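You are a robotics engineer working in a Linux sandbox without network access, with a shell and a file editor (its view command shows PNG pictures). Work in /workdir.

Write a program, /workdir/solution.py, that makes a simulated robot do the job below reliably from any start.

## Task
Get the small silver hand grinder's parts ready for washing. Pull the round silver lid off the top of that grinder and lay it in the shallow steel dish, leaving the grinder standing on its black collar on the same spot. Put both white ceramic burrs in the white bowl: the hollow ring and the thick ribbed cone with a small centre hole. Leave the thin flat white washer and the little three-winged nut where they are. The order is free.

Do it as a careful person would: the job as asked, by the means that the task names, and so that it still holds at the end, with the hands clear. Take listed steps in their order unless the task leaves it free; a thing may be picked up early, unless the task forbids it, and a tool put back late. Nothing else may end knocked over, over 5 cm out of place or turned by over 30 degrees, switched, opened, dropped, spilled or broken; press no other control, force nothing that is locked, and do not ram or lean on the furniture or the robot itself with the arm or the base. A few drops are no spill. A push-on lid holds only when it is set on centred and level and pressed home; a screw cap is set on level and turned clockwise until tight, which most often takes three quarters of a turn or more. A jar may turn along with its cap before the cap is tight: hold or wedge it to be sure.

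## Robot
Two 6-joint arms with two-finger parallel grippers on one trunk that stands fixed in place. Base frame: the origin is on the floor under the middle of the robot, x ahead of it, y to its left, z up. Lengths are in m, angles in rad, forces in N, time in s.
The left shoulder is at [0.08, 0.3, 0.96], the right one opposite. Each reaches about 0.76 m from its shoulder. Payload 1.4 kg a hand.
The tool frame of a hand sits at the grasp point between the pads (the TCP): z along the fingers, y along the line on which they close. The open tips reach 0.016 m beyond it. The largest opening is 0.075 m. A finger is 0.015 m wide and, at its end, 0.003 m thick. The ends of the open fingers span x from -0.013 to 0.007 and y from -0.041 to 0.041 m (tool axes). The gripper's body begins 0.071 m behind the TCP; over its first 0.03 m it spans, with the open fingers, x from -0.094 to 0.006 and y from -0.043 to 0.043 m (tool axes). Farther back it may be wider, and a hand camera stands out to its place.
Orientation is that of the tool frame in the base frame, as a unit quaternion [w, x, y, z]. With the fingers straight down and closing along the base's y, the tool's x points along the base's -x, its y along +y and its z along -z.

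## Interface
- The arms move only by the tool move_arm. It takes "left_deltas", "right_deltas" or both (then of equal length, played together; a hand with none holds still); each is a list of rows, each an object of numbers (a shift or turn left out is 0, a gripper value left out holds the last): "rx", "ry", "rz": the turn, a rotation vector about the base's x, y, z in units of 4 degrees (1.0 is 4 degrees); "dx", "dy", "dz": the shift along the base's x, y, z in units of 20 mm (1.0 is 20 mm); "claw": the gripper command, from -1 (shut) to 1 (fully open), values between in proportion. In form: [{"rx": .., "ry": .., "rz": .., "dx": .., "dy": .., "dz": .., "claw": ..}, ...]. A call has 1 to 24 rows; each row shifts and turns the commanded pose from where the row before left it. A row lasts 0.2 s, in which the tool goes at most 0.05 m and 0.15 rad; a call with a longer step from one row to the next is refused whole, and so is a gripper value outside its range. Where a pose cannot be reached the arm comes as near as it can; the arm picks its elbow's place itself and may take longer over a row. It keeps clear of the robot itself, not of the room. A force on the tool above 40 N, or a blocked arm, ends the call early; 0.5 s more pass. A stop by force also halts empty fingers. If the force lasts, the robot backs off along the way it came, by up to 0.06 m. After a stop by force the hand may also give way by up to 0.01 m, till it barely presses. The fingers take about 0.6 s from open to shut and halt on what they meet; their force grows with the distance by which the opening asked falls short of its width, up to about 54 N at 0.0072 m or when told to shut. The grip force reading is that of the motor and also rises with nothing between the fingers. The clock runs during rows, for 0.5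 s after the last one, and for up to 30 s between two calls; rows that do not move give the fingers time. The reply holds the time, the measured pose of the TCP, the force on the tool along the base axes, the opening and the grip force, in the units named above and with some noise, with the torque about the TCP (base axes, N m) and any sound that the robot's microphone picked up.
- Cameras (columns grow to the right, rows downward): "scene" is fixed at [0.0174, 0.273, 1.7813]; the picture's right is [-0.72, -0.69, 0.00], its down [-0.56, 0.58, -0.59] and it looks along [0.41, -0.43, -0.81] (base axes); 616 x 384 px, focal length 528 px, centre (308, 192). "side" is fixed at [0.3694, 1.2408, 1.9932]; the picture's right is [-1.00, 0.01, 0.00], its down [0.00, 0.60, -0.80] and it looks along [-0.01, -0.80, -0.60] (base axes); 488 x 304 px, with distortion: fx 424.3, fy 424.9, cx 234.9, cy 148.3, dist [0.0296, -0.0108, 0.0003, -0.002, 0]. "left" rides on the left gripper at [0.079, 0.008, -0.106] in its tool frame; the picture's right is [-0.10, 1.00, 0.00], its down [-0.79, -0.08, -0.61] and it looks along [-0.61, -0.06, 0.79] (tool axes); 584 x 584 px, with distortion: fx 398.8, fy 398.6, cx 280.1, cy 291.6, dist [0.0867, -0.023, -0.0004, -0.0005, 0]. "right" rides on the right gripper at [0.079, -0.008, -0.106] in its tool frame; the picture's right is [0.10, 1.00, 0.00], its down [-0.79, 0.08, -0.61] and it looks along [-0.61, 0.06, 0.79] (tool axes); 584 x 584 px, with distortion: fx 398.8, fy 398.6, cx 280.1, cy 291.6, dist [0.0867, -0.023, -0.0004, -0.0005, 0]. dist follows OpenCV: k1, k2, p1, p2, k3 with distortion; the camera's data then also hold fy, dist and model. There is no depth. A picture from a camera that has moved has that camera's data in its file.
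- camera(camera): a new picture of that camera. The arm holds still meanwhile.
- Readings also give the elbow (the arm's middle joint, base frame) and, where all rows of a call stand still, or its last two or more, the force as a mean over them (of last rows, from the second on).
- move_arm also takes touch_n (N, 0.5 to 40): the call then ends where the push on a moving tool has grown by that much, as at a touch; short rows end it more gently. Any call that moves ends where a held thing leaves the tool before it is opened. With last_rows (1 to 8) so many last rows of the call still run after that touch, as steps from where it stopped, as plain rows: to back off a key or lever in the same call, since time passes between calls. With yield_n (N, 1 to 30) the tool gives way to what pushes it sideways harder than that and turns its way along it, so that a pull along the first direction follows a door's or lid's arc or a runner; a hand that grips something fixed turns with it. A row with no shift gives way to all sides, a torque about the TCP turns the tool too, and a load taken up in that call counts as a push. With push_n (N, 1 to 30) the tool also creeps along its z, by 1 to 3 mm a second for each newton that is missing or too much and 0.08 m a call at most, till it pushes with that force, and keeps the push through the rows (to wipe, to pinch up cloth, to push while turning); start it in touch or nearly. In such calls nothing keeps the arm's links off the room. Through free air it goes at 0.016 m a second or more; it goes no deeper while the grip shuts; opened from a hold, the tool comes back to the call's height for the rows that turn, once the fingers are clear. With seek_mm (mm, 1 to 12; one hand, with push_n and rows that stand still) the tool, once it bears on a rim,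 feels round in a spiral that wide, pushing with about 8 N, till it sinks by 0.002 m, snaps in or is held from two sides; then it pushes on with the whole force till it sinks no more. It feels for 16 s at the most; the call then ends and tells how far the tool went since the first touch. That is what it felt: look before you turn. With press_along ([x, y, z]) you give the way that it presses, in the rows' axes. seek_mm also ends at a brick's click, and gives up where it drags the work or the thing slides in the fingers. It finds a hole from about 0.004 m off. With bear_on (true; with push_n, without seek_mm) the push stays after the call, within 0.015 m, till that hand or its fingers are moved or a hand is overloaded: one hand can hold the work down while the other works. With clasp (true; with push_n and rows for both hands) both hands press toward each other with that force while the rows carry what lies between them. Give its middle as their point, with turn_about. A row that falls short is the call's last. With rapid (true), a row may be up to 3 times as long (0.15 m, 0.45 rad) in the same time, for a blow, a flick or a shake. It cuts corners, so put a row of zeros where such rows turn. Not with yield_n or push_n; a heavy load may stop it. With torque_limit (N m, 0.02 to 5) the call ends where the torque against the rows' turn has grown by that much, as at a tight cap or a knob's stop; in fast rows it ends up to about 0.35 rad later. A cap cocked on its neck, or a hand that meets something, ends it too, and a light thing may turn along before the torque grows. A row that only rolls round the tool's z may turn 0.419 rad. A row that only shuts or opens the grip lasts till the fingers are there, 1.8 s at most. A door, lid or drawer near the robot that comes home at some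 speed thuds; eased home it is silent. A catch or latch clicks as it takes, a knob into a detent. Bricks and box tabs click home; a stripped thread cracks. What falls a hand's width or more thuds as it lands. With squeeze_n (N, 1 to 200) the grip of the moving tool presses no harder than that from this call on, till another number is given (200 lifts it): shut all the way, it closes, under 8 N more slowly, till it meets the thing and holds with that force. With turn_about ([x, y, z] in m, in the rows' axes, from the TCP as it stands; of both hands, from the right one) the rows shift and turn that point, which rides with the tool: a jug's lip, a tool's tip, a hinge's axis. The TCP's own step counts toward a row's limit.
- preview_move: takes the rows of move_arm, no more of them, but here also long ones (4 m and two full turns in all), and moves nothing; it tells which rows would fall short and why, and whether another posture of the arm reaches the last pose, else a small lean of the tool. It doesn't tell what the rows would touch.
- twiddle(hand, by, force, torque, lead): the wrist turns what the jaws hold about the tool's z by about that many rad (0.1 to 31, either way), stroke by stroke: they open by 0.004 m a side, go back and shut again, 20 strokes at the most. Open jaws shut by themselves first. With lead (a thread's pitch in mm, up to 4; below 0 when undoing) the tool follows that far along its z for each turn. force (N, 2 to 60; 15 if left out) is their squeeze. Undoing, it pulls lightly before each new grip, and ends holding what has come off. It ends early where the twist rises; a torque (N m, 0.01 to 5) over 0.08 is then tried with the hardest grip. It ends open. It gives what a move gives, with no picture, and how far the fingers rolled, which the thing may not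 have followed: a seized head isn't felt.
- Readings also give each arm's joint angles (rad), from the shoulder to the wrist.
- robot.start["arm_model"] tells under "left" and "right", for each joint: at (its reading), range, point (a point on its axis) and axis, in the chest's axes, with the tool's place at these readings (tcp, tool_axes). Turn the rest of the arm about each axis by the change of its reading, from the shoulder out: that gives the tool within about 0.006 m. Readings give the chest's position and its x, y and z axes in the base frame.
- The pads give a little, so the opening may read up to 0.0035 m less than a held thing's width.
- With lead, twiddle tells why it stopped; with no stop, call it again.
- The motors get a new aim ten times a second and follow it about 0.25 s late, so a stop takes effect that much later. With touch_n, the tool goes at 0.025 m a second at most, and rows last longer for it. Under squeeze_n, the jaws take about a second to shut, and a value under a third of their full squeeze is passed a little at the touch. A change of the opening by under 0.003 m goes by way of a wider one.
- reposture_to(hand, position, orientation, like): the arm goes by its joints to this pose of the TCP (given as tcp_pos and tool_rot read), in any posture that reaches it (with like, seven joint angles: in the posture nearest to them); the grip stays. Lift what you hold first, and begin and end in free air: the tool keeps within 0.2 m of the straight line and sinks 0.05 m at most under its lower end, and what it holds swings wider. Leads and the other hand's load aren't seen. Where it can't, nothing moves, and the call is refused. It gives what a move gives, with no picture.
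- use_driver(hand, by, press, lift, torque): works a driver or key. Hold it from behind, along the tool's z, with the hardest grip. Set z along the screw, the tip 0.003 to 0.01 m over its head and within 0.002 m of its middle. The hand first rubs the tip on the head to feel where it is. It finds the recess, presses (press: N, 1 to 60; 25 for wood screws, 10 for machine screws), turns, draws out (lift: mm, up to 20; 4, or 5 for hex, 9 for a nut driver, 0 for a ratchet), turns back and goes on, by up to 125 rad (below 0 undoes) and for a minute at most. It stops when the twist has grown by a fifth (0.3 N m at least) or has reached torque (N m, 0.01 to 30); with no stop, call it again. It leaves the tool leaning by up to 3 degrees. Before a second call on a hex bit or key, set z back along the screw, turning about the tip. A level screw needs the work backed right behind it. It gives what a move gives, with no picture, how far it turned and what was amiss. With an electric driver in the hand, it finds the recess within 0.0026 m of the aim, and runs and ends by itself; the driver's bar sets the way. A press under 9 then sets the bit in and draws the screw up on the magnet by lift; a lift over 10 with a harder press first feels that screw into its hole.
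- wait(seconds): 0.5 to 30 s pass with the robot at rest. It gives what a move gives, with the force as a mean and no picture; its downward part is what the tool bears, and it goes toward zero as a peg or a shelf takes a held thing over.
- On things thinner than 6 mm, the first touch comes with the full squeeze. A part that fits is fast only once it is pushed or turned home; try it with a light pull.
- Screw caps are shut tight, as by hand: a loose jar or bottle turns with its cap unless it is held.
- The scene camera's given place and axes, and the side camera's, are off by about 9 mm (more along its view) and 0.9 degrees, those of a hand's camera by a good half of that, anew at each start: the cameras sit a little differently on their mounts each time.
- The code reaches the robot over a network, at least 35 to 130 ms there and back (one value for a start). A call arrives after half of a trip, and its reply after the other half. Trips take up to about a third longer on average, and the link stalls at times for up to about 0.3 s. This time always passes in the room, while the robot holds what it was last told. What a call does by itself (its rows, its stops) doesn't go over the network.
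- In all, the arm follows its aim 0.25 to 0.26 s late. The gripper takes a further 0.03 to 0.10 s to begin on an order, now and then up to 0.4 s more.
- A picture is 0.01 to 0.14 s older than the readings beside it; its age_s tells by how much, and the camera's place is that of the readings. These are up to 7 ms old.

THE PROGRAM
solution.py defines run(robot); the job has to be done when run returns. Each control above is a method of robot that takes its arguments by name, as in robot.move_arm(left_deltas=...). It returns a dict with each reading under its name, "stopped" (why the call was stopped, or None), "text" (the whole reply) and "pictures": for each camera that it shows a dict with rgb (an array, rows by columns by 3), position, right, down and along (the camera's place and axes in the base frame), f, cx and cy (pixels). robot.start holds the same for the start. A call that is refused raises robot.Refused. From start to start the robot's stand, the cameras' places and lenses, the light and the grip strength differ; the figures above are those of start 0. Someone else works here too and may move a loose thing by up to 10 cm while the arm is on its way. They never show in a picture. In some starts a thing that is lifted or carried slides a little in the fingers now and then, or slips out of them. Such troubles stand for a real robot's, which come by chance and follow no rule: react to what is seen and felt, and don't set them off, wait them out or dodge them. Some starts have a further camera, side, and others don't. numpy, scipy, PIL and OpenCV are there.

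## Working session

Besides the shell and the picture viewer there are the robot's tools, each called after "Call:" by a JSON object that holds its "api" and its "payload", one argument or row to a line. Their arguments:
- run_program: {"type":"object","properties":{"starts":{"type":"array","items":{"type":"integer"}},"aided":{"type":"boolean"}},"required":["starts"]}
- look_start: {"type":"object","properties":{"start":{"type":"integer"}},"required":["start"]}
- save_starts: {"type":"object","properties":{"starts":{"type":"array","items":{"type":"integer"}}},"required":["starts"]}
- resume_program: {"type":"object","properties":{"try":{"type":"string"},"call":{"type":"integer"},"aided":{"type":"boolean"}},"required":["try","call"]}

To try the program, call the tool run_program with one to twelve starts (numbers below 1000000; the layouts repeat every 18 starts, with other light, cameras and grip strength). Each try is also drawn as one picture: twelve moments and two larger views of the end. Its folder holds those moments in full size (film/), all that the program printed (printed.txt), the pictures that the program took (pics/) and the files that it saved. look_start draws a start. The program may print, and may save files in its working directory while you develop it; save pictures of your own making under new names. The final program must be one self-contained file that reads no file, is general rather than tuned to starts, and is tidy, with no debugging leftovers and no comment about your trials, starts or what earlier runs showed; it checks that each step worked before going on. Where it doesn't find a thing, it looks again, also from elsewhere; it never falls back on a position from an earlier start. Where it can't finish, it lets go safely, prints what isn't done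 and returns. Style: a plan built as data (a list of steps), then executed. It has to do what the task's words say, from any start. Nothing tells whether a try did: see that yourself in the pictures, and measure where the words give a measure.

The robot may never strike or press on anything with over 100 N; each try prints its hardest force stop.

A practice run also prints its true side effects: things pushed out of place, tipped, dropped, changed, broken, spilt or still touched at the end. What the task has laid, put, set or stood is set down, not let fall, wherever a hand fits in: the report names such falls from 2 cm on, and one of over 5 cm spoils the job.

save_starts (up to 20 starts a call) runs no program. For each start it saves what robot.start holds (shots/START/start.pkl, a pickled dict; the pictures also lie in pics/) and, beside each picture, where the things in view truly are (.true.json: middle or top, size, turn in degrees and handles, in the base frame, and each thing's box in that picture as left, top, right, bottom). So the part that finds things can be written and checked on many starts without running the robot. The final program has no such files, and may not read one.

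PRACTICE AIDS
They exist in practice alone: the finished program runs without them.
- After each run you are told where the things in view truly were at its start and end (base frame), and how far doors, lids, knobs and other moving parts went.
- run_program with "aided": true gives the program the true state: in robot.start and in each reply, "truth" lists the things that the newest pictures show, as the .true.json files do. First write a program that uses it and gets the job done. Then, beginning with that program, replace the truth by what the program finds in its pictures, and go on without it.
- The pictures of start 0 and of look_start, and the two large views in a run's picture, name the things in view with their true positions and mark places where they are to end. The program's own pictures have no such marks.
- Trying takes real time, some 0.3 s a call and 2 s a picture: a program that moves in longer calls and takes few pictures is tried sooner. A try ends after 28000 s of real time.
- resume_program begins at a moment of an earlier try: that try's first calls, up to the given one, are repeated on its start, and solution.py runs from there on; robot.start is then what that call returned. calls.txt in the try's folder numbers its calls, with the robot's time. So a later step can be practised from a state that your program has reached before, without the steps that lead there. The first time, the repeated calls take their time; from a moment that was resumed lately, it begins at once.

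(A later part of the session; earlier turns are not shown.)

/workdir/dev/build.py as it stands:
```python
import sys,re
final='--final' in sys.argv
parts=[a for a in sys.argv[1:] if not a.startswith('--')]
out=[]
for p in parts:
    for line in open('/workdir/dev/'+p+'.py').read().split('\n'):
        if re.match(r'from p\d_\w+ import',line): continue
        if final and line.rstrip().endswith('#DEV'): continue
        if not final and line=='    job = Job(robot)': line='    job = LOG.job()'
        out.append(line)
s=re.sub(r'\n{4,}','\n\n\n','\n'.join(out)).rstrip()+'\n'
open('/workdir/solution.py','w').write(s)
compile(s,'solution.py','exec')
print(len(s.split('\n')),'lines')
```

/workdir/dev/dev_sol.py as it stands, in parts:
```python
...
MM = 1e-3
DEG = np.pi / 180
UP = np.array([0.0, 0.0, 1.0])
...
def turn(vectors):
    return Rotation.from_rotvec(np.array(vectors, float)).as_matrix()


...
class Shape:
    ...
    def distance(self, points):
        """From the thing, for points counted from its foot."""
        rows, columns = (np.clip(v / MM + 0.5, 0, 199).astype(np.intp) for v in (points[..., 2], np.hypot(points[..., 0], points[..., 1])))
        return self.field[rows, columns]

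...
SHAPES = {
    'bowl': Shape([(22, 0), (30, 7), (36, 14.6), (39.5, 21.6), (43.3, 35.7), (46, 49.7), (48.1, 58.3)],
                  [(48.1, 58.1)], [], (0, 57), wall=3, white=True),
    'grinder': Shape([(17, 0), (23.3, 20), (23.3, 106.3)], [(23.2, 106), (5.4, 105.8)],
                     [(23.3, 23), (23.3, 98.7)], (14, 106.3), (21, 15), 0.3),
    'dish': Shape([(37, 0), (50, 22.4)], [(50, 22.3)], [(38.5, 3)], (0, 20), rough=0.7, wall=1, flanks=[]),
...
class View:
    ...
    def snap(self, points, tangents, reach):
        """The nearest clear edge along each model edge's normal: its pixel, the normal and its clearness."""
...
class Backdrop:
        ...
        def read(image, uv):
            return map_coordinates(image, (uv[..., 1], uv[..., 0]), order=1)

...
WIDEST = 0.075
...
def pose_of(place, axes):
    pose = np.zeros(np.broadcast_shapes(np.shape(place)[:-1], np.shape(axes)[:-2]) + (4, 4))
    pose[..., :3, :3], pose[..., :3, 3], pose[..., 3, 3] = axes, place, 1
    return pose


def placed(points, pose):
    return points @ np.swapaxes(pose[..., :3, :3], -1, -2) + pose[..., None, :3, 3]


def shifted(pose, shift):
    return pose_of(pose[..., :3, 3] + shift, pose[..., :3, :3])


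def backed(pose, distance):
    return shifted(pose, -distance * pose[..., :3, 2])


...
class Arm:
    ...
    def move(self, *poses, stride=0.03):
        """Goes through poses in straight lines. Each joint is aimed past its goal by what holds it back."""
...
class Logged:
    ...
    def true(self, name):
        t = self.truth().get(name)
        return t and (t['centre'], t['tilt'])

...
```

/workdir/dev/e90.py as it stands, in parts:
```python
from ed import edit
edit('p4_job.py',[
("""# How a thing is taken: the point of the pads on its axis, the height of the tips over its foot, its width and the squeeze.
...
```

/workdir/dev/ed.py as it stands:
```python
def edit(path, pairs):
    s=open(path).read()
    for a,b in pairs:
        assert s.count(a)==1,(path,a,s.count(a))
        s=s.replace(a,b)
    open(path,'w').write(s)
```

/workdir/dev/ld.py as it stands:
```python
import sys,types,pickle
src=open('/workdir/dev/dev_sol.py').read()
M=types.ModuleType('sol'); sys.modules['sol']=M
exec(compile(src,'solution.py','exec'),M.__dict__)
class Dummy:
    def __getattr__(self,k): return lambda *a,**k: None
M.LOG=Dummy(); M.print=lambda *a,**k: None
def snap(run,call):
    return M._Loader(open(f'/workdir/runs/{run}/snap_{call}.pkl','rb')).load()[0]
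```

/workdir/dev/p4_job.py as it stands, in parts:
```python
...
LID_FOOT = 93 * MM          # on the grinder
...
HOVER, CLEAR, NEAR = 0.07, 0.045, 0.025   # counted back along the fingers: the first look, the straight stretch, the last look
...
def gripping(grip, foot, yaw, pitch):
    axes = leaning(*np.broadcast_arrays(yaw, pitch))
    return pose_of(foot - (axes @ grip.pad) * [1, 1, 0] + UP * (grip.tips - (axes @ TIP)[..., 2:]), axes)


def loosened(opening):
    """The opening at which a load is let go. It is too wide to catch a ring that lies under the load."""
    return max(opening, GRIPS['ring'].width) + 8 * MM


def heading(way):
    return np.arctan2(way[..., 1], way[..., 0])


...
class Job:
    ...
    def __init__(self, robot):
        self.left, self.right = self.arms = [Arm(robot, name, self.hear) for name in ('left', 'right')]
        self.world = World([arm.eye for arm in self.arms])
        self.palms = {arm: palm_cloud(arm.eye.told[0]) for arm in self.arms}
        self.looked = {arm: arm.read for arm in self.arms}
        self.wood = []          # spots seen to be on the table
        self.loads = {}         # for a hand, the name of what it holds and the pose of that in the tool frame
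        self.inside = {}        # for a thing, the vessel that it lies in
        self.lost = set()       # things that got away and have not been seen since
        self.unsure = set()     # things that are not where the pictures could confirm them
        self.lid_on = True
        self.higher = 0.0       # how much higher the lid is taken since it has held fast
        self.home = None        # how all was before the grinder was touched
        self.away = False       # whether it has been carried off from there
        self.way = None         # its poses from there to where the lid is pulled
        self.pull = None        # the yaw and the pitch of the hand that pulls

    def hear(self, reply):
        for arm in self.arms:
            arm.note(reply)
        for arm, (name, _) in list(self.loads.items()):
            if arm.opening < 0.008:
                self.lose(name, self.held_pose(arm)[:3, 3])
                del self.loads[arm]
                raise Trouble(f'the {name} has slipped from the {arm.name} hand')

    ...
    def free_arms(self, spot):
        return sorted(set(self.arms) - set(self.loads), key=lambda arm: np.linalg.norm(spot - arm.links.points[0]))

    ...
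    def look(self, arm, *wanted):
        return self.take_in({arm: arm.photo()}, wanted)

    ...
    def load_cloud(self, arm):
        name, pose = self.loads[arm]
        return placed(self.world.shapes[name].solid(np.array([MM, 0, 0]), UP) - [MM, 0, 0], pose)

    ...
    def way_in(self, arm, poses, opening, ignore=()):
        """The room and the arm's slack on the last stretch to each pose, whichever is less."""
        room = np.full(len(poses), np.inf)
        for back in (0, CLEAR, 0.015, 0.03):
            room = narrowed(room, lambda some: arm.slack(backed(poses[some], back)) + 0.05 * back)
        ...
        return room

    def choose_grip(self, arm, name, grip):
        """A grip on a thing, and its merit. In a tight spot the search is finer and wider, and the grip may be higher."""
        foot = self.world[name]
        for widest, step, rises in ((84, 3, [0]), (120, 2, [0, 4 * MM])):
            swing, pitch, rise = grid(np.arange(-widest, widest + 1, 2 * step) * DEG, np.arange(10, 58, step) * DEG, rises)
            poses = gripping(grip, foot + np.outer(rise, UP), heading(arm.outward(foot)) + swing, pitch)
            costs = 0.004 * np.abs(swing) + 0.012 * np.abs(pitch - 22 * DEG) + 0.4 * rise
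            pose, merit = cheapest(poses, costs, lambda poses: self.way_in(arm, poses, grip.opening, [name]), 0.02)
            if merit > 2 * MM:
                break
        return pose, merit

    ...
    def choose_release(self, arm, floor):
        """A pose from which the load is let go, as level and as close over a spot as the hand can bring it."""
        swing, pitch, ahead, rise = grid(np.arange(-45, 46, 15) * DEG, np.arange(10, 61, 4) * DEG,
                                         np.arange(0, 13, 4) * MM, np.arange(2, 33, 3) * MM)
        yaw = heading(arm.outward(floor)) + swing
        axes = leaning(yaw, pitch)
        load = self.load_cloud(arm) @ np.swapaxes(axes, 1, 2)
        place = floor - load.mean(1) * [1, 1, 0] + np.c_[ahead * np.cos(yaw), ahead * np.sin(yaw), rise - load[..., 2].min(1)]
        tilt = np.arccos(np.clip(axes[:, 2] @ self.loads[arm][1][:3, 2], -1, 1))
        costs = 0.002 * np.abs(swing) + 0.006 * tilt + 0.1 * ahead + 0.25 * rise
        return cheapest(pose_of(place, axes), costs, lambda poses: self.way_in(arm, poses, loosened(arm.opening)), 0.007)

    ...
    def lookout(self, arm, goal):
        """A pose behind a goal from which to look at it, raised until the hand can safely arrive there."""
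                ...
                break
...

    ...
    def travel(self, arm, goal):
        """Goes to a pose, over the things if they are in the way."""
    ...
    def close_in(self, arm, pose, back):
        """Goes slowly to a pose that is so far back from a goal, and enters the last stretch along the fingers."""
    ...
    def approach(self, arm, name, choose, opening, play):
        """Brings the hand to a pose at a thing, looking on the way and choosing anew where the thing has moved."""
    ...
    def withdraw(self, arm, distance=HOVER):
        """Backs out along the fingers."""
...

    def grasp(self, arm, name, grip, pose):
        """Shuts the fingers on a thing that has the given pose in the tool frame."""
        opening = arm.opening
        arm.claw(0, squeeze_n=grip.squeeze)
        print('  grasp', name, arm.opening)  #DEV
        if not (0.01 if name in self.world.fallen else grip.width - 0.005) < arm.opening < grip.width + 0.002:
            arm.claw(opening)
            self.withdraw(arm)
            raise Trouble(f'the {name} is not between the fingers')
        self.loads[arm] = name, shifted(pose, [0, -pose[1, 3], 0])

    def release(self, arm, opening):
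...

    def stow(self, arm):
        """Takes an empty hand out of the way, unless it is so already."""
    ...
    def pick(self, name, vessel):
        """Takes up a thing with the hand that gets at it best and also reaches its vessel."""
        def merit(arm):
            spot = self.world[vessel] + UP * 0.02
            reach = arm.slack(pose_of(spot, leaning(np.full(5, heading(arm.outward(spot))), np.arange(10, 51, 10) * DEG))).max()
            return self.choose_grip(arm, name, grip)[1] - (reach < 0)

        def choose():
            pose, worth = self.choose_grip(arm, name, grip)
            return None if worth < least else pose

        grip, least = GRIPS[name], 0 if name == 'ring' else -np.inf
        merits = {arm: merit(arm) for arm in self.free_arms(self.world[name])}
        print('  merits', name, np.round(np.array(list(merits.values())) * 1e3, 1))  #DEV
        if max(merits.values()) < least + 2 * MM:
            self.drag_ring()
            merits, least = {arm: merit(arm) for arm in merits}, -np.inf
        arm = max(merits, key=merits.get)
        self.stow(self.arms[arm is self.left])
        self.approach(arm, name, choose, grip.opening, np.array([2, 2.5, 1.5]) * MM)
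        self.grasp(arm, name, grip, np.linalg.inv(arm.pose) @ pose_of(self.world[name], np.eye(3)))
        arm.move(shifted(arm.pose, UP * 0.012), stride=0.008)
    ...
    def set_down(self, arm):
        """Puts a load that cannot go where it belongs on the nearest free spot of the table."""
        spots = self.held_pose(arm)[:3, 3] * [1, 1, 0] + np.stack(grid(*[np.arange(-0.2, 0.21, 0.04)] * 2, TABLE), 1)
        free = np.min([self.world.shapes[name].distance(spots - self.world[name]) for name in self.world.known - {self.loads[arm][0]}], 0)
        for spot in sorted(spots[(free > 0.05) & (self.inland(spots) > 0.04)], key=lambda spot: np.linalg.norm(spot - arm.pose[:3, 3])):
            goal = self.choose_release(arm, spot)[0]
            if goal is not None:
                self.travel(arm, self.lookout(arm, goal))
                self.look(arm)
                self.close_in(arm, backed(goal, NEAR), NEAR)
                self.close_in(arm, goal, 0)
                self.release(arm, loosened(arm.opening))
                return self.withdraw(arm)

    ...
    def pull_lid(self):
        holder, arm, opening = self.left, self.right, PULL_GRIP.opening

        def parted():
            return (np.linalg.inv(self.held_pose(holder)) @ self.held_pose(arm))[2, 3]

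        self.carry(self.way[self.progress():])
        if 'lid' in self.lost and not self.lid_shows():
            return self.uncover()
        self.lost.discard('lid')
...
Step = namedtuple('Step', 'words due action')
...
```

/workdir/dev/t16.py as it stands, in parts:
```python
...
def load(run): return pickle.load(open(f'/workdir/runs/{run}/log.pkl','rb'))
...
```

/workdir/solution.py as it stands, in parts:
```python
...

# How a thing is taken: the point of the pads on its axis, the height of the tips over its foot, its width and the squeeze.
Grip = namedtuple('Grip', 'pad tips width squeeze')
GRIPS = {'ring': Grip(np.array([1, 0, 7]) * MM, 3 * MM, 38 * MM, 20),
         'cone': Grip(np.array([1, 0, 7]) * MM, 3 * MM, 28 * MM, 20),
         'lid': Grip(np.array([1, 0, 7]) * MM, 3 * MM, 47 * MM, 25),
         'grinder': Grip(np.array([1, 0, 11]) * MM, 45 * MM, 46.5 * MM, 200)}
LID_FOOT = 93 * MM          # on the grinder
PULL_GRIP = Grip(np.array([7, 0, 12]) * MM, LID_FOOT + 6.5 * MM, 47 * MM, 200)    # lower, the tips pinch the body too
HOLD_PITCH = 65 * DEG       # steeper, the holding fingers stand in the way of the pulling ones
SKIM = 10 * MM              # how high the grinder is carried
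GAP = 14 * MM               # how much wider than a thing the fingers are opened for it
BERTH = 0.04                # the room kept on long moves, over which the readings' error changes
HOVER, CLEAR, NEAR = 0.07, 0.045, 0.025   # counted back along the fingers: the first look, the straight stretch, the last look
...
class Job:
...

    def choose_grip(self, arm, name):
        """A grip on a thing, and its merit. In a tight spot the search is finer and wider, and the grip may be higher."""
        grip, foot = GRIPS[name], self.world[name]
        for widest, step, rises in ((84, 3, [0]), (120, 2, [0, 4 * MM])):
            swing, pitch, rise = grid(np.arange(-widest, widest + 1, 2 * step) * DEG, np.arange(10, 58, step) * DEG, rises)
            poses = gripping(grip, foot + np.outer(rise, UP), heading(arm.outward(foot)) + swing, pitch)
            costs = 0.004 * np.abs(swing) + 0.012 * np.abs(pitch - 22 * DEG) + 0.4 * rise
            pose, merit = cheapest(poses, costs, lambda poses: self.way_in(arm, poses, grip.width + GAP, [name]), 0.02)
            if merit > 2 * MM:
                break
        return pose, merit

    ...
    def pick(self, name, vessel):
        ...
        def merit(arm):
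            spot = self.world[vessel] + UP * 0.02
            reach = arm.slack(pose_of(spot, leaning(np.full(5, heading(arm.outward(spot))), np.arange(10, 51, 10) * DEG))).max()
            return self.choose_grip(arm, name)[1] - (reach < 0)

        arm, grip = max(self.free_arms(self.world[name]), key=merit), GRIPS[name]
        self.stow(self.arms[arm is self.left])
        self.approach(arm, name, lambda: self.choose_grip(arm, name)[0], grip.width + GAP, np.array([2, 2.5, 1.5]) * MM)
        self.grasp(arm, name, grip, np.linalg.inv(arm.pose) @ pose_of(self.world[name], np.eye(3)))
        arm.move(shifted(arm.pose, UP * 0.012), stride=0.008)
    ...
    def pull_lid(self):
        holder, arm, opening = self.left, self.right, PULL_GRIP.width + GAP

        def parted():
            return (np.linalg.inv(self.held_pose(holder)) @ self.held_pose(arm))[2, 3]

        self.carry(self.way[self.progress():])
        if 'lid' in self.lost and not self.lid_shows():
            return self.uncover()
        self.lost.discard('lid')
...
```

Call:
{"api": "run_program", "payload": {
  "starts": [211,62,63],
  "aided": true
}}

```text
start 211: the program ran to its end; ended at 266 s after 119 calls; force stops 1, the hardest at 40 N; side effects: none; picture: runs/055_start211/film.png
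truly, at the start (base frame, m): small coffee grinder middle [0.63, -0.07, 0.961], turned 90.0 degrees; small grinder cone burr middle [0.64, 0.05, 0.908], turned 90.0 degrees; white cupping bowl middle [0.53, 0.03, 0.929], turned 90.0 degrees; small grinder ring burr middle [0.6, 0.13, 0.907], turned 90.0 degrees; small grinder catch cup middle [0.515, -0.296, 0.926], turned 90.0 degrees; steel parts dish middle [0.56, -0.19, 0.912], turned 90.0 degrees; dark roast jar middle [0.5, -0.64, 0.947], turned 90.0 degrees; coffee press middle [0.54, 0.63, 0.986], turned 110.0 degrees; dark roast jar lid middle [0.5, -0.64, 0.996], turned 90.0 degrees; small grinder lid middle [0.63, -0.07, 1.0], turned 90.0 degrees; plunger middle [0.549, 0.605, 1.023], turned 110.0 degrees
truly, at the end (base frame, m): small coffee grinder middle [0.63, -0.07, 0.961], turned 90.0 degrees; small grinder cone burr middle [0.64, 0.05, 0.908], turned 90.0 degrees; white cupping bowl middle [0.522, 0.026, 0.929], turned 92.0 degrees; small grinder ring burr middle [0.521, 0.026, 0.914], turned 123.0 degrees; small grinder catch cup middle [0.515, -0.296, 0.926], turned 90.0 degrees; steel parts dish middle [0.56, -0.19, 0.912], turned 90.0 degrees; small grinder lid middle [0.63, -0.07, 1.0], turned 90.0 degrees; plunger middle [0.549, 0.605, 1.023], turned 110.0 degrees
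truly, parts that move: small grinder crank knob turns from 0 (shut) to 360 (open) degrees: -0 at the start, -0 to -0 on the way, -0 at the end; small grinder shaft turns from 0 (shut) to 360 (open) degrees: -0 at the start, -0 to -0 on the way, -0 at the end

start 62: the program ran to its end; ended at 285 s after 125 calls; force stops 0; side effects: none; picture: runs/055_start62/film.png
truly, at the start (base frame, m): small coffee grinder middle [0.58, -0.07, 0.961], turned 90.0 degrees; small grinder cone burr middle [0.59, 0.05, 0.908], turned 90.0 degrees; white cupping bowl middle [0.48, 0.03, 0.929], turned 90.0 degrees; small grinder ring burr middle [0.55, 0.13, 0.907], turned 90.0 degrees; small grinder catch cup middle [0.465, -0.296, 0.926], turned 90.0 degrees; steel parts dish middle [0.51, -0.19, 0.912], turned 90.0 degrees; small grinder lid middle [0.58, -0.07, 1.0], turned 90.0 degrees; coffee press middle [0.49, 0.63, 0.986], turned 110.0 degrees; dark roast jar lid middle [0.45, -0.64, 0.996], turned 90.0 degrees; plunger middle [0.499, 0.605, 1.023], turned 110.0 degrees
truly, at the end (base frame, m): small coffee grinder middle [0.58, -0.07, 0.961], turned 90.0 degrees; small grinder cone burr middle [0.59, 0.05, 0.908], turned 90.0 degrees; white cupping bowl middle [0.48, 0.03, 0.929], turned 90.0 degrees; small grinder ring burr middle [0.48, 0.028, 0.914], turned 88.0 degrees; small grinder catch cup middle [0.465, -0.296, 0.926], turned 90.0 degrees; steel parts dish middle [0.51, -0.19, 0.912], turned 90.0 degrees; small grinder lid middle [0.58, -0.07, 1.0], turned 90.0 degrees; plunger middle [0.499, 0.605, 1.023], turned 110.0 degrees; dark roast jar lid middle [0.45, -0.64, 0.996], turned 90.0 degrees; coffee press middle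 [0.49, 0.63, 0.986], turned 110.0 degrees
truly, parts that move: small grinder crank knob turns from 0 (shut) to 360 (open) degrees: -0 at the start, -0 to -0 on the way, -0 at the end

start 63: the program ran to its end; ended at 418 s after 190 calls; force stops 0; side effects: none; picture: runs/055_start63/film.png
truly, at the start (base frame, m): small coffee grinder middle [0.63, -0.07, 0.961], turned 90.0 degrees; small grinder cone burr middle [0.64, 0.05, 0.908], turned 90.0 degrees; white cupping bowl middle [0.53, 0.03, 0.929], turned 90.0 degrees; small grinder ring burr middle [0.6, 0.13, 0.907], turned 90.0 degrees; small grinder catch cup middle [0.515, -0.296, 0.926], turned 90.0 degrees; steel parts dish middle [0.56, -0.19, 0.912], turned 90.0 degrees; coffee press middle [0.54, 0.63, 0.986], turned 110.0 degrees; small grinder lid middle [0.63, -0.07, 1.0], turned 90.0 degrees; plunger middle [0.549, 0.605, 1.023], turned 110.0 degrees
truly, at the end (base frame, m): small coffee grinder middle [0.63, -0.07, 0.961], turned 90.0 degrees; small grinder cone burr middle [0.64, 0.05, 0.908], turned 90.0 degrees; white cupping bowl middle [0.549, -0.039, 0.929], turned 87.0 degrees; small grinder ring burr middle [0.605, 0.109, 0.919], turned 165.0 degrees; small grinder catch cup middle [0.515, -0.296, 0.926], turned 90.0 degrees; steel parts dish middle [0.56, -0.19, 0.912], turned 90.0 degrees; small grinder lid middle [0.63, -0.07, 1.0], turned 90.0 degrees; plunger middle [0.549, 0.605, 1.023], turned 110.0 degrees; coffee press middle [0.54, 0.63, 0.986], turned 110.0 degrees
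truly, parts that move: small grinder crank knob turns from 0 (shut) to 360 (open) degrees: -0 at the start, -0 to -0 on the way, -0 at the end; small grinder shaft turns from 0 (shut) to 360 (open) degrees: -0 at the start, -0 to -0 on the way, -0 at the end
```

```bash
cd /workdir; cp dev/final_053.py solution.py; for r in runs/055_*; do echo == $r; grep "PUSHED\|DRAG\|Trouble\|merits\|grasp\|BLOCKED\|Error\|Not done" $r/trace.txt | cut -c1-170; done
```

```text
== runs/055_start211
 27   PUSHED to [0.668 0.082 0.9  ] ([0.656, 0.097, 0.907], 0) ([0.53, 0.03, 0.929], 0)
 41   DRAG left [-30.  15.   0.] ([0.656, 0.097, 0.907], 0) ([0.53, 0.03, 0.929], 0)
 44   DRAGGED ([0.625, 0.11, 0.907], 0) ([0.53, 0.03, 0.929], 0)
 59   PUSHED to [0.593 0.07  0.9  ] ([0.584, 0.094, 0.907], 0) ([0.53, 0.03, 0.929], 0)
 72   DRAG left [15. 30.  0.] ([0.584, 0.094, 0.907], 0) ([0.53, 0.03, 0.929], 0)
 75   DRAGGED ([0.592, 0.113, 0.907], 0) ([0.53, 0.03, 0.929], 0)
 87 Trouble: the left arm was stopped (stopped in row 17 (left hand): the force on the tool passed its limit at 40 N (the readings are from after the stop); the commanded
 92   merits ring [14.3 -inf]
104   grasp ring 0.0372
== runs/055_start62
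 24   PUSHED to [0.538 0.061 0.9  ] ([0.544, 0.101, 0.907], 0) ([0.48, 0.03, 0.929], 0)
 39   DRAG left [15. 15.  0.] ([0.544, 0.101, 0.907], 0) ([0.48, 0.03, 0.929], 0)
 42   DRAGGED ([0.552, 0.112, 0.907], 0) ([0.48, 0.03, 0.929], 0)
 56   PUSHED to [0.618 0.09  0.9  ] ([0.603, 0.092, 0.907], 0) ([0.48, 0.03, 0.929], 0)
 66   DRAG left [-30.   0.   0.] ([0.603, 0.092, 0.907], 0) ([0.48, 0.03, 0.929], 0)
 69   DRAGGED ([0.578, 0.095, 0.907], 0) ([0.48, 0.03, 0.929], 0)
 82   PUSHED to [0.557 0.073 0.9  ] ([0.552, 0.077, 0.907], 0) ([0.48, 0.03, 0.929], 0)
 85   merits ring [-1.2 -inf]
 99   DRAG left [15. 30.  0.] ([0.552, 0.077, 0.907], 0) ([0.48, 0.03, 0.929], 0)
102   DRAGGED ([0.561, 0.103, 0.907], 0) ([0.48, 0.03, 0.929], 0)
111   grasp ring 0.0374
== runs/055_start63
 26   PUSHED to [0.599 0.042 0.9  ] ([0.594, 0.062, 0.907], 0) ([0.53, 0.03, 0.929], 0)
 37   DRAG left [15. 60.  0.] ([0.594, 0.062, 0.907], 0) ([0.549, -0.039, 0.929], 0)
 40   DRAGGED ([0.605, 0.109, 0.919], 90) ([0.549, -0.039, 0.929], 0)
 87 Trouble: the ring is not to be seen.
104 Trouble: the ring is not to be seen.
121 Trouble: the ring is not to be seen.
138 Trouble: the ring is not to be seen.
155 Trouble: the ring is not to be seen.
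172 Trouble: the ring is not to be seen.
189 Trouble: the ring is not to be seen.
190 Not done: put the ring burr in the bowl.
```

```bash
cd /workdir; cat > dev/t91.py <<'EOF'
import pickle,sys,numpy as np
L=pickle.load(open(f'/workdir/runs/{sys.argv[1]}/log.pkl','rb'))
for i in range(int(sys.argv[2]),int(sys.argv[3])+1):
    n,kw,r=L[i]
    t=[t for t in r.get('truth',[]) if t['name'].endswith('ring burr')]
    print(i,n[:4],len(kw.get('left_deltas',[])),r.get('left_tcp_pos'),r.get('left_wrist_force'),r.get('left_gripper_width'),t and (t[0]['centre'],t[0]['tilt']))
EOF
python3 dev/t91.py 055_start63 21 40; grep "^ *\(2[0-9]\|3[0-9]\|40\) " runs/055_start63/trace.txt | grep "goal\|look l\|settle" | cut -c1-130; python3 dev/t91.py 055_start211 84 89; python3 dev/t91.py 055_start62 20 24
```

```text
21 move 2 [0.6011, 0.1362, 0.9182] [1.1, 0.8, 1.5] 0.0 ([0.6, 0.13, 0.907], 0)
22 wait 0 [0.6011, 0.1362, 0.9181] [-0.6, 1.0, 2.4] 0.0 ([0.6, 0.13, 0.907], 0)
23 move 24 [0.5999, 0.0567, 0.9197] [6.3, -2.1, 1.9] 0.0 ([0.597, 0.058, 0.907], 0)
24 move 1 [0.5999, 0.0567, 0.9196] [6.7, -1.7, 1.5] 0.0 ([0.597, 0.058, 0.907], 0)
25 move 9 [0.5801, 0.1098, 0.9528] [2.8, -0.3, -1.1] 0.0 ([0.594, 0.062, 0.907], 0)
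26 came 0 None None None ([0.594, 0.062, 0.907], 0)
27 move 12 [0.3629, 0.2465, 1.1267] [-1.7, -1.0, -2.8] 0.0 ([0.594, 0.062, 0.907], 0)
28 move 1 [0.362, 0.2473, 1.1274] [-0.8, 0.1, -2.1] 0.075 ([0.594, 0.062, 0.907], 0)
29 came 0 None None None ([0.594, 0.062, 0.907], 0)
30 move 12 [0.5686, 0.118, 0.9988] [7.1, -0.8, 2.3] 0.075 ([0.594, 0.062, 0.907], 0)
31 move 1 [0.5681, 0.1179, 0.9928] [1.8, 0.2, 1.3] 0.0 ([0.594, 0.062, 0.907], 0)
32 came 0 None None None ([0.594, 0.062, 0.907], 0)
33 move 11 [0.59, 0.0857, 0.936] [-5.9, 1.4, -1.6] 0.0 ([0.594, 0.062, 0.907], 0)
34 came 0 None None None ([0.594, 0.062, 0.907], 0)
35 move 8 [0.5995, 0.0682, 0.9242] [4.9, -0.8, 0.8] 0.0 ([0.594, 0.062, 0.907], 0)
36 move 2 [0.5989, 0.0683, 0.9198] [-4.2, 1.4, -0.8] 0.0 ([0.594, 0.062, 0.907], 0)
37 wait 0 [0.5989, 0.0683, 0.9198] [-3.0, 1.1, 0.0] 0.0 ([0.594, 0.062, 0.907], 0)
38 move 21 [0.6123, 0.1298, 0.9175] [5.8, 0.5, 0.4] 0.0 ([0.605, 0.109, 0.919], 90)
39 move 9 [0.5929, 0.1819, 0.9597] [8.3, -0.3, 0.8] 0.0 ([0.605, 0.109, 0.919], 90)
40 came 0 None None None ([0.605, 0.109, 0.919], 90)
 22   settle 1 [ 1.4 -0.1  0.5]
 26 look l -0.6 -18.4 3.0 -0.4 3.3 2.2 | ring 0.93/1 (4 -17) cone 0.91/2 (3 -17) bowl 0.82/9 (2 -12) wash 0.69/1 (-4 -13) cup 0.50
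 29 look l 5.7 -13.6 6.0 -2.3 0.1 3.4 | cone 0.86/2 (3 -17) ring 0.82/0 (4 -16) dish 0.71/1 (-5 -13) bowl 0.71/1 (3 -13) cup 0.65/
 29   goal ring [0.596 0.052 0.921] yaw -73 pitch 49
 32 look l -0.2 -16.9 2.5 -0.3 2.9 3.4 | ring 0.91/2 (4 -16) cone 0.91/1 (3 -17) wash 0.64/1 (-1 -15) t39
 33   settle 0 [ 1.6 -1.1  1.2]
 34 look l -0.9 -16.9 2.6 -0.1 2.9 3.4 | cone 0.91/0 (3 -16) ring 0.89/0 (4 -16) wash 0.73/1 (-4 -11) t40
 37   settle 1 [1.7 1.7 1.5]
 40 look l -1.1 -16.1 3.1 2.8 2.0 2.4 | cup 0.89/16 (-6 -11) wash 0.65/23 (-17 11) cone 0.61/24 (3 -16) t46
84 came 0 None None None ([0.592, 0.113, 0.907], 0)
85 move 8 [0.5942, 0.1184, 0.9371] [-6.8, 1.3, -0.5] 0.0 ([0.592, 0.113, 0.907], 0)
86 wait 0 [0.5941, 0.1183, 0.937] [-6.8, 1.5, -0.8] 0.0 ([0.592, 0.113, 0.907], 0)
87 move 18 [0.5882, 0.0649, 0.9304] [-4.8, 1.3, -5.2] 0.0 ([0.593, 0.103, 0.907], 0)
88 wait 0 [0.5906, 0.0632, 0.9313] [11.5, -3.4, 3.3] 0.0 ([0.593, 0.103, 0.907], 0)
89 move 10 [0.5619, 0.1096, 0.9849] [13.8, -2.4, 4.4] 0.0 ([0.593, 0.103, 0.907], 0)
20 move 8 [0.5479, 0.1402, 0.9252] [3.3, 0.4, 0.8] 0.0 ([0.55, 0.13, 0.907], 0)
21 wait 0 [0.5479, 0.1402, 0.9253] [4.0, -0.2, 1.0] 0.0 ([0.55, 0.13, 0.907], 0)
22 move 23 [0.5375, 0.068, 0.9205] [-2.1, -0.2, -1.2] 0.0 ([0.544, 0.101, 0.907], 0)
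23 move 9 [0.527, 0.1068, 0.9791] [0.2, -1.2, -1.1] 0.0 ([0.544, 0.101, 0.907], 0)
24 came 0 None None None ([0.544, 0.101, 0.907], 0)
```

```bash
cd /workdir/dev; cp p4_job.py old55_p4.py; cp old53_p4.py p4_job.py; grep -n "loosened" p4_job.py | cut -c1-170; cat > e91.py <<'EOF'
from ed import edit
edit('p4_job.py',[
("""# How a thing is taken: the point of the pads on its axis, the height of the tips over its foot, its width and the squeeze.
Grip = namedtuple('Grip', 'pad tips width squeeze')
GRIPS = {'ring': Grip(np.array([1, 0, 7]) * MM, 3 * MM, 38 * MM, 20),
         'cone': Grip(np.array([1, 0, 7]) * MM, 3 * MM, 28 * MM, 20),
         'lid': Grip(np.array([1, 0, 7]) * MM, 3 * MM, 47 * MM, 25),
         'grinder': Grip(np.array([1, 0, 11]) * MM, 45 * MM, 46.5 * MM, 200)}
""","""# How a thing is taken: the point of the tool frame on its axis, the height of the tips over its foot, its width,
# the openings with which the fingers come to it and let it go, and their squeeze.
Grip = namedtuple('Grip', 'pad tips width opening loose squeeze')
GRIPS = {'ring': Grip(np.array([1, 0, 7]) * MM, 3 * MM, 38 * MM, 52 * MM, 46 * MM, 20),
         'cone': Grip(np.array([1, 0, 7]) * MM, 3 * MM, 28 * MM, 42 * MM, 46 * MM, 20),    # let go wide of a ring under it
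         'lid': Grip(np.array([1, 0, 7]) * MM, 3 * MM, 47 * MM, 61 * MM, 54 * MM, 25),
         'grinder': Grip(np.array([1, 0, 11]) * MM, 45 * MM, 46.5 * MM, WIDEST, WIDEST, 200)}
# Where the fingers do not fit round the ring, they take its wall, with one of them in its hole.
WALL_GRIPS = [Grip(np.array([1, side, 10]) * MM, 4 * MM, 8 * MM, 22 * MM, 18 * MM, 20) for side in (15.5, -15.5)]
"""),
("PULL_GRIP = Grip(np.array([7, 0, 12]) * MM, LID_FOOT + 6.5 * MM, 47 * MM, 200)    # lower, the tips pinch the body too",
 "PULL_GRIP = GRIPS['lid']._replace(pad=np.array([7, 0, 12]) * MM, tips=LID_FOOT + 6.5 * MM, squeeze=200)    # lower, it pinches the body"),
("GAP = 14 * MM               # how much wider than a thing the fingers are opened for it\n",""),
('''def loosened(opening):
    """The opening at which a load is let go. It is too wide to catch a ring that lies under the load."""
    return max(opening, GRIPS['ring'].width) + 8 * MM


''',""),
("""        self.inside = {}  ""","""        self.grips = {}         # for a hand, the grip with which it took that
        self.inside = {}  """),
("            if arm.opening < 0.008:\n","            if arm.opening < min(self.grips[arm].width / 3, 0.008):\n"),
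("""    def choose_grip(self, arm, name):
""","""    def choose_grip(self, arm, name, grip):
"""),
("        grip, foot = GRIPS[name], self.world[name]\n        for widest","        foot = self.world[name]\n        for widest"),
("self.way_in(arm, poses, grip.width + GAP, [name]), 0.02)","self.way_in(arm, poses, grip.opening, [name]), 0.02)"),
("PULL_GRIP.width + GAP","PULL_GRIP.opening"),
("self.way_in(arm, poses, loosened(arm.opening)), 0.007)","self.way_in(arm, poses, self.grips[arm].loose), 0.007)"),
("                self.release(arm, loosened(arm.opening))\n","                self.release(arm, self.grips[arm].loose)\n"),
("        self.release(arm, loosened(arm.opening))\n","        self.release(arm, self.grips[arm].loose)\n"),
("(0.01 if name in self.world.fallen else grip.width - 0.005) < arm.opening","min(0.01 if name in self.world.fallen else np.inf, grip.width - 0.005) < arm.opening"),
("        self.loads[arm] = name, shifted(pose, [0, -pose[1, 3], 0])\n","        self.loads[arm], self.grips[arm] = (name, shifted(pose, [0, grip.pad[1] - pose[1, 3], 0])), grip\n"),
("""        def merit(arm):
            spot = self.world[vessel] + UP * 0.02
""","""        def merit(arm, grip):
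            spot = self.world[vessel] + UP * 0.02
"""),
("""            return self.choose_grip(arm, name)[1] - (reach < 0)

        arm, grip = max(self.free_arms(self.world[name]), key=merit), GRIPS[name]
        self.stow(self.arms[arm is self.left])
        self.approach(arm, name, lambda: self.choose_grip(arm, name)[0], grip.width + GAP, np.array([2, 2.5, 1.5]) * MM)
""","""            return self.choose_grip(arm, name, grip)[1] - (reach < 0)

        def choose():
            pose, worth = self.choose_grip(arm, name, grip)
            return None if spare and worth < 0 else pose

        options, spare = [(arm, GRIPS[name]) for arm in self.free_arms(self.world[name])], WALL_GRIPS if name == 'ring' else []
        merits = [merit(*option) for option in options]
        if max(merits) < 2 * MM:
            options, spare = options + [(arm, grip) for arm, _ in options for grip in spare], []
            merits += [merit(*option) for option in options[len(merits):]]
        print('  merits', name, np.round(np.array(merits) * 1e3, 1))  #DEV
        arm, grip = options[np.argmax(merits)]
        self.stow(self.arms[arm is self.left])
        self.approach(arm, name, choose, grip.opening, np.array([2, 2.5, 1.5]) * MM)
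"""),
])
EOF
python3 e91.py && python3 build.py p1_vision p2_world p3_arm p4_job logger && cp ../solution.py dev_sol.py && cp final_053.py ../solution.py
cat > t92.py <<'EOF'
from ld import *
import numpy as np, time, pickle
job=snap('042_start62',76); W=job.world; MM,DEG=M.MM,M.DEG
base={'grinder':(0.63,-0.07),'cone':(0.64,0.05),'ring':(0.60,0.13),'bowl':(0.53,0.03),'dish':(0.56,-0.19),'cup':(0.515,-0.296),'washer':(0.775,0.008)}
for a in job.arms: a.error=np.zeros(6)
job.inside={}; name='ring'; G=M.GRIPS['ring']; job.grips={}
def best(gs):
    r=[(a,g,*job.choose_grip(a,name,g)) for a in job.arms for g in gs]; return max(r,key=lambda o:o[3])
for dx,x,y in [(0,593,72),(0,604,55),(0,670,72),(0,590,80),(0,647,90),(0,590,60),(0,599,42),(0,690,110),(-.05,537,73),(-.05,540,67),(-.05,547,50),(-.1,490,67),(-.1,497,50)]:
    for k,v in base.items(): W.x[W.slots[k]]=(v[0]+dx,v[1],0.9)
    W.x[W.slots[name]]=p=np.array([x,y,900])*MM
    t=time.process_time()
    arm,g,h,mh=best(M.WALL_GRIPS); row='(%d,%d) m %.1f wall %.1f'%(x,y,best([G])[3]*1e3,mh*1e3)
    if h is not None:
        row+=' %s side %.0f yaw %.0f pitch %.0f room %.0f'%(arm.name[0],g.pad[1]*1e3,M.heading(h[:3,2])/DEG,np.arccos(-h[2,2])/DEG,job.way_in(arm,h[None],g.opening,['ring'])[0]*1e3)
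        job.loads[arm],job.grips[arm]=('ring',np.linalg.inv(h)@M.pose_of(p,np.eye(3))),g
        r,mr=job.choose_release(arm,W['bowl']+M.UP*3*MM)
        if r is not None:
            q=r@job.loads[arm][1]; low=M.placed(job.load_cloud(arm),r)[:,2].min()
            row+=' | release pitch %.0f tilt %.0f low %.0f'%(np.arccos(-r[2,2])/DEG,np.arccos(q[2,2])/DEG,(low-0.903)*1e3)
        del job.loads[arm]
    print(row,'t%.0f'%(time.process_time()-t),flush=True)
EOF
timeout 500 python3 t92.py
```

```text
51:def loosened(opening):
344:        return cheapest(pose_of(place, axes), costs, lambda poses: self.way_in(arm, poses, loosened(arm.opening)), 0.007)
575:                self.release(arm, loosened(arm.opening))
581:        self.release(arm, loosened(arm.opening))
1739 lines
(593,72) m -inf wall 11.1 l side -16 yaw -59 pitch 40 room 17 | release pitch 26 tilt 14 low 11 t5
(604,55) m -inf wall 1.6 l side -16 yaw -48 pitch 40 room 7 | release pitch 26 tilt 14 low 11 t6
(670,72) m -2.8 wall 7.0 l side -16 yaw -20 pitch 49 room 13 | release pitch 26 tilt 23 low 8 t3
(590,80) m -7.5 wall 14.1 l side -16 yaw -53 pitch 37 room 19 | release pitch 26 tilt 11 low 11 t5
(647,90) m -0.7 wall 15.6 l side -16 yaw -20 pitch 43 room 23 | release pitch 26 tilt 17 low 11 t3
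(590,60) m -inf wall 2.6 l side -16 yaw -66 pitch 46 room 11 | release pitch 26 tilt 20 low 11 t4
(599,42) m -inf wall -6.0 l side -16 yaw -58 pitch 42 room 2 | release pitch 26 tilt 16 low 8 t5
(690,110) m 6.3 wall 7.0 l side 16 yaw -17 pitch 49 room 13 | release pitch 26 tilt 23 low 8 t2
(537,73) m -8.5 wall 9.1 l side -16 yaw -55 pitch 25 room 12 | release pitch 22 tilt 3 low 14 t6
(540,67) m -inf wall 7.1 l side -16 yaw -68 pitch 40 room 14 | release pitch 26 tilt 14 low 11 t7
(547,50) m -4.3 wall 0.8 l side -16 yaw -51 pitch 26 room 3 | release pitch 22 tilt 4 low 14 t9
(490,67) m 1.8 wall 8.3 l side -16 yaw -64 pitch 22 room 11 | release pitch 22 tilt 0 low 17 t9
(497,50) m 1.8 wall 1.4 l side -16 yaw -50 pitch 22 room 3 | release pitch 22 tilt 0 low 17 t11
```

```bash
cd /workdir/dev; cat > exp_wall.py <<'EOF'


def _tight(job, rng, arm):
    W = job.world
    p0 = W['ring'].copy()
    for _ in range(600):
        a, r = rng.uniform(-20, 70) * DEG, rng.uniform(0.062, 0.08)
        if rng.uniform() < 0.15:
            p = W['cone'] + rng.uniform(0.04, 0.05) * np.array([np.cos(a + 20 * DEG), np.sin(a + 20 * DEG), 0])
        else:
            p = W['bowl'] + r * np.array([np.cos(a), np.sin(a), 0])
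        p[2] = p0[2]
        if min(SHAPES[k].distance(p + UP * 0.012 - W[k]).min() for k in ('bowl', 'cone', 'grinder')) < 0.023: continue
        goals = pose_of(p + UP * MM, turn(np.outer(np.arange(-90, 91, 5) * DEG, UP))) @ np.linalg.inv(job.loads[arm][1])
        room = job.way_in(arm, goals, 0.018)
        if room.max() < 7 * MM: continue
        load = job.loads.pop(arm)
        W.x[W.slots['ring']] = p
        m = job.choose_grip(arm, 'ring', GRIPS['ring'])[1]
        W.x[W.slots['ring']] = p0
        job.loads[arm] = load
        if m < -2 * MM:
            return p, goals[room.argmax()]


def _trials(job):
    rng = np.random.default_rng(int(job.left.read.sum() * 1e6) % 100000)
    job.tried = True
    W, arm, grip = job.world, job.left, WALL_GRIPS[1]
    job.approach(arm, 'ring', lambda: gripping(grip, W['ring'], -25 * DEG, 42 * DEG), grip.opening, np.array([2, 2.5, 1.5]) * MM)
    job.grasp(arm, 'ring', grip, np.linalg.inv(arm.pose) @ pose_of(W['ring'], np.eye(3)))
    print('  HELD', LOG.true('ring'))
    arm.move(shifted(arm.pose, UP * 0.012), stride=0.008)
    job.withdraw(arm, HOVER - 0.01)
    for k in range(2):
        print('  LIFTED', LOG.true('ring'))
        found = _tight(job, rng, arm)
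        if not found: return
        p, goal = found
        job.travel(arm, job.lookout(arm, goal))
        job.look(arm)
        job.close_in(arm, backed(goal, NEAR), NEAR)
        job.close_in(arm, goal, 0)
        job.release(arm, grip.loose)
        job.withdraw(arm)
        job.look(arm, 'ring')
        print('  PUSHED to', np.round(p, 3), LOG.true('ring'), LOG.true('bowl'))
        job.stow(arm)
        if k == 0:
            job.pick('ring', 'bowl')


PLAN = [PLAN[0], Step('trials', lambda job: not hasattr(job, 'tried'), _trials), PLAN[1], PLAN[2]]
EOF
python3 build.py p1_vision p2_world p3_arm p4_job exp_wall logger
```

```text
1792 lines
```

Call:
{"api": "run_program", "payload": {
  "starts": [211,62,63],
  "aided": true
}}

```text
start 211: the program ran to its end; ended at 232 s after 110 calls; force stops 0; side effects: none; picture: runs/056_start211/film.png
truly, at the start (base frame, m): small coffee grinder middle [0.63, -0.07, 0.961], turned 90.0 degrees; small grinder cone burr middle [0.64, 0.05, 0.908], turned 90.0 degrees; white cupping bowl middle [0.53, 0.03, 0.929], turned 90.0 degrees; small grinder ring burr middle [0.6, 0.13, 0.907], turned 90.0 degrees; small grinder catch cup middle [0.515, -0.296, 0.926], turned 90.0 degrees; steel parts dish middle [0.56, -0.19, 0.912], turned 90.0 degrees; dark roast jar middle [0.5, -0.64, 0.947], turned 90.0 degrees; coffee press middle [0.54, 0.63, 0.986], turned 110.0 degrees; dark roast jar lid middle [0.5, -0.64, 0.996], turned 90.0 degrees; small grinder lid middle [0.63, -0.07, 1.0], turned 90.0 degrees; plunger middle [0.549, 0.605, 1.023], turned 110.0 degrees
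truly, at the end (base frame, m): small coffee grinder middle [0.63, -0.07, 0.961], turned 90.0 degrees; small grinder cone burr middle [0.532, 0.027, 0.915], turned 111.0 degrees; white cupping bowl middle [0.53, 0.03, 0.929], turned 90.0 degrees; small grinder ring burr middle [0.532, 0.028, 0.914], turned 43.0 degrees; small grinder catch cup middle [0.515, -0.296, 0.926], turned 90.0 degrees; steel parts dish middle [0.56, -0.19, 0.912], turned 90.0 degrees; small grinder lid middle [0.63, -0.07, 1.0], turned 90.0 degrees; plunger middle [0.549, 0.605, 1.023], turned 110.0 degrees
truly, parts that move: small grinder crank knob turns from 0 (shut) to 360 (open) degrees: -0 at the start, -0 to -0 on the way, -0 at the end; small grinder shaft turns from 0 (shut) to 360 (open) degrees: -0 at the start, -0 to -0 on the way, -0 at the end

start 62: the program ran to its end; ended at 162 s after 78 calls; force stops 0; side effects: none; picture: runs/056_start62/film.png
truly, at the start (base frame, m): small coffee grinder middle [0.58, -0.07, 0.961], turned 90.0 degrees; small grinder cone burr middle [0.59, 0.05, 0.908], turned 90.0 degrees; white cupping bowl middle [0.48, 0.03, 0.929], turned 90.0 degrees; small grinder ring burr middle [0.55, 0.13, 0.907], turned 90.0 degrees; small grinder catch cup middle [0.465, -0.296, 0.926], turned 90.0 degrees; steel parts dish middle [0.51, -0.19, 0.912], turned 90.0 degrees; small grinder lid middle [0.58, -0.07, 1.0], turned 90.0 degrees; coffee press middle [0.49, 0.63, 0.986], turned 110.0 degrees; dark roast jar lid middle [0.45, -0.64, 0.996], turned 90.0 degrees; plunger middle [0.499, 0.605, 1.023], turned 110.0 degrees
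truly, at the end (base frame, m): small coffee grinder middle [0.58, -0.07, 0.961], turned 90.0 degrees; small grinder cone burr middle [0.48, 0.03, 0.915], turned 121.0 degrees; white cupping bowl middle [0.48, 0.03, 0.929], turned 90.0 degrees; small grinder ring burr middle [0.479, 0.03, 0.914], turned 81.0 degrees; small grinder catch cup middle [0.465, -0.296, 0.926], turned 90.0 degrees; steel parts dish middle [0.51, -0.19, 0.912], turned 90.0 degrees; small grinder lid middle [0.58, -0.07, 1.0], turned 90.0 degrees; plunger middle [0.499, 0.605, 1.023], turned 110.0 degrees; dark roast jar lid middle [0.45, -0.64, 0.996], turned 90.0 degrees; coffee press middle [0.49, 0.63, 0.986], turned 110.0 degrees
truly, parts that move: small grinder crank knob turns from 0 (shut) to 360 (open) degrees: -0 at the start, -0 to -0 on the way, -0 at the end; small grinder shaft turns from 0 (shut) to 360 (open) degrees: -0 at the start, -0 to -0 on the way, -0 at the end

start 63: the program ran to its end; ended at 257 s after 126 calls; force stops 0; side effects: none; picture: runs/056_start63/film.png
truly, at the start (base frame, m): small coffee grinder middle [0.63, -0.07, 0.961], turned 90.0 degrees; small grinder cone burr middle [0.64, 0.05, 0.908], turned 90.0 degrees; white cupping bowl middle [0.53, 0.03, 0.929], turned 90.0 degrees; small grinder ring burr middle [0.6, 0.13, 0.907], turned 90.0 degrees; small grinder catch cup middle [0.515, -0.296, 0.926], turned 90.0 degrees; steel parts dish middle [0.56, -0.19, 0.912], turned 90.0 degrees; coffee press middle [0.54, 0.63, 0.986], turned 110.0 degrees; small grinder lid middle [0.63, -0.07, 1.0], turned 90.0 degrees; plunger middle [0.549, 0.605, 1.023], turned 110.0 degrees
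truly, at the end (base frame, m): small coffee grinder middle [0.63, -0.07, 0.961], turned 90.0 degrees; small grinder cone burr middle [0.521, 0.029, 0.916], turned 77.0 degrees; white cupping bowl middle [0.517, 0.032, 0.929], turned 97.0 degrees; small grinder ring burr middle [0.52, 0.03, 0.914], turned 80.0 degrees; small grinder catch cup middle [0.515, -0.296, 0.926], turned 90.0 degrees; steel parts dish middle [0.56, -0.19, 0.912], turned 90.0 degrees; small grinder lid middle [0.63, -0.07, 1.0], turned 90.0 degrees; plunger middle [0.549, 0.605, 1.023], turned 110.0 degrees
truly, parts that move: small grinder crank knob turns from 0 (shut) to 360 (open) degrees: -0 at the start, -0 to -0 on the way, -0 at the end; small grinder shaft turns from 0 (shut) to 360 (open) degrees: -0 at the start, -0 to -0 on the way, -0 at the end
```

```bash
cd /workdir; cp dev/final_053.py solution.py; for r in runs/056_*; do echo == $r; grep "PUSHED\|HELD\|LIFTED\|Trouble\|merits\|grasp\|BLOCKED\|Error\|Not done\|slid\|mark" $r/trace.txt | cut -c1-120; done
```

```text
== runs/056_start211
 22   grasp ring 0.0059
 22   HELD ([0.599, 0.13, 0.908], 1)
 24   LIFTED ([0.559, 0.143, 0.957], 2)
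 26    slid ring 0.58 -2.3
 31   PUSHED to [0.581 0.066 0.9  ] ([0.6, 0.074, 0.907], 0) ([0.53, 0.03, 0.929], 0)
 34   merits ring [-5.5 -inf -2.9 15.6 -inf -inf]
 43   grasp ring 0.0066
 45   LIFTED ([0.576, 0.102, 0.959], 2)
 47    slid ring 0.72 1.5
 52   PUSHED to [0.57  0.076 0.9  ] ([0.587, 0.088, 0.907], 0) ([0.53, 0.03, 0.929], 0)
 55   merits ring [ 0.1 -inf  3.3 17.9 -inf -inf]
 70   grasp ring 0.007
 74    slid ring 0.74 1.5
 76    slid ring 0.65 0.1
 84    mark 0.38
 84   merits cone [ 3.7 -inf]
 94   grasp cone 0.0266
107    mark 1.03
== runs/056_start62
 24   grasp ring 0.0059
 24   HELD ([0.552, 0.129, 0.908], 1)
 26 Trouble: the ring has slipped from the left hand.
 34   merits ring [20.  -1.9]
 42   grasp ring 0.0374
 53    mark 0.39
 53   merits cone [ 9.1 -inf]
 64   grasp cone 0.0266
 68    slid cone 0.77 1.1
 70    slid cone 0.79 0.0
 75    mark 1.1
== runs/056_start63
 24   grasp ring 0.007
 24   HELD ([0.6, 0.13, 0.908], 2)
 26   LIFTED ([0.56, 0.146, 0.957], 2)
 28    slid ring 0.72 1.8
 33   PUSHED to [0.586 0.054 0.9  ] ([0.581, 0.065, 0.907], 0) ([0.53, 0.03, 0.929], 0)
 36   merits ring [-inf -inf -inf -0.7 -inf -inf]
 54   grasp ring 0.0075
 56   LIFTED ([0.56, 0.104, 0.963], 2)
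 58    slid ring 0.72 0.8
 63   PUSHED to [0.579 0.065 0.9  ] ([0.576, 0.08, 0.907], 0) ([0.529, 0.03, 0.929], 0)
 66   merits ring [-inf -inf -7.   6.9 -inf -inf]
 84   grasp ring 0.0061
 88    slid ring 0.73 -1.8
 92    slid ring 0.68 0.2
100    mark 0.51
100   merits cone [ 0.2 -inf]
110   grasp cone 0.0267
114    slid cone 0.82 2.2
116    slid cone 0.83 0.4
123    mark 1.5
```

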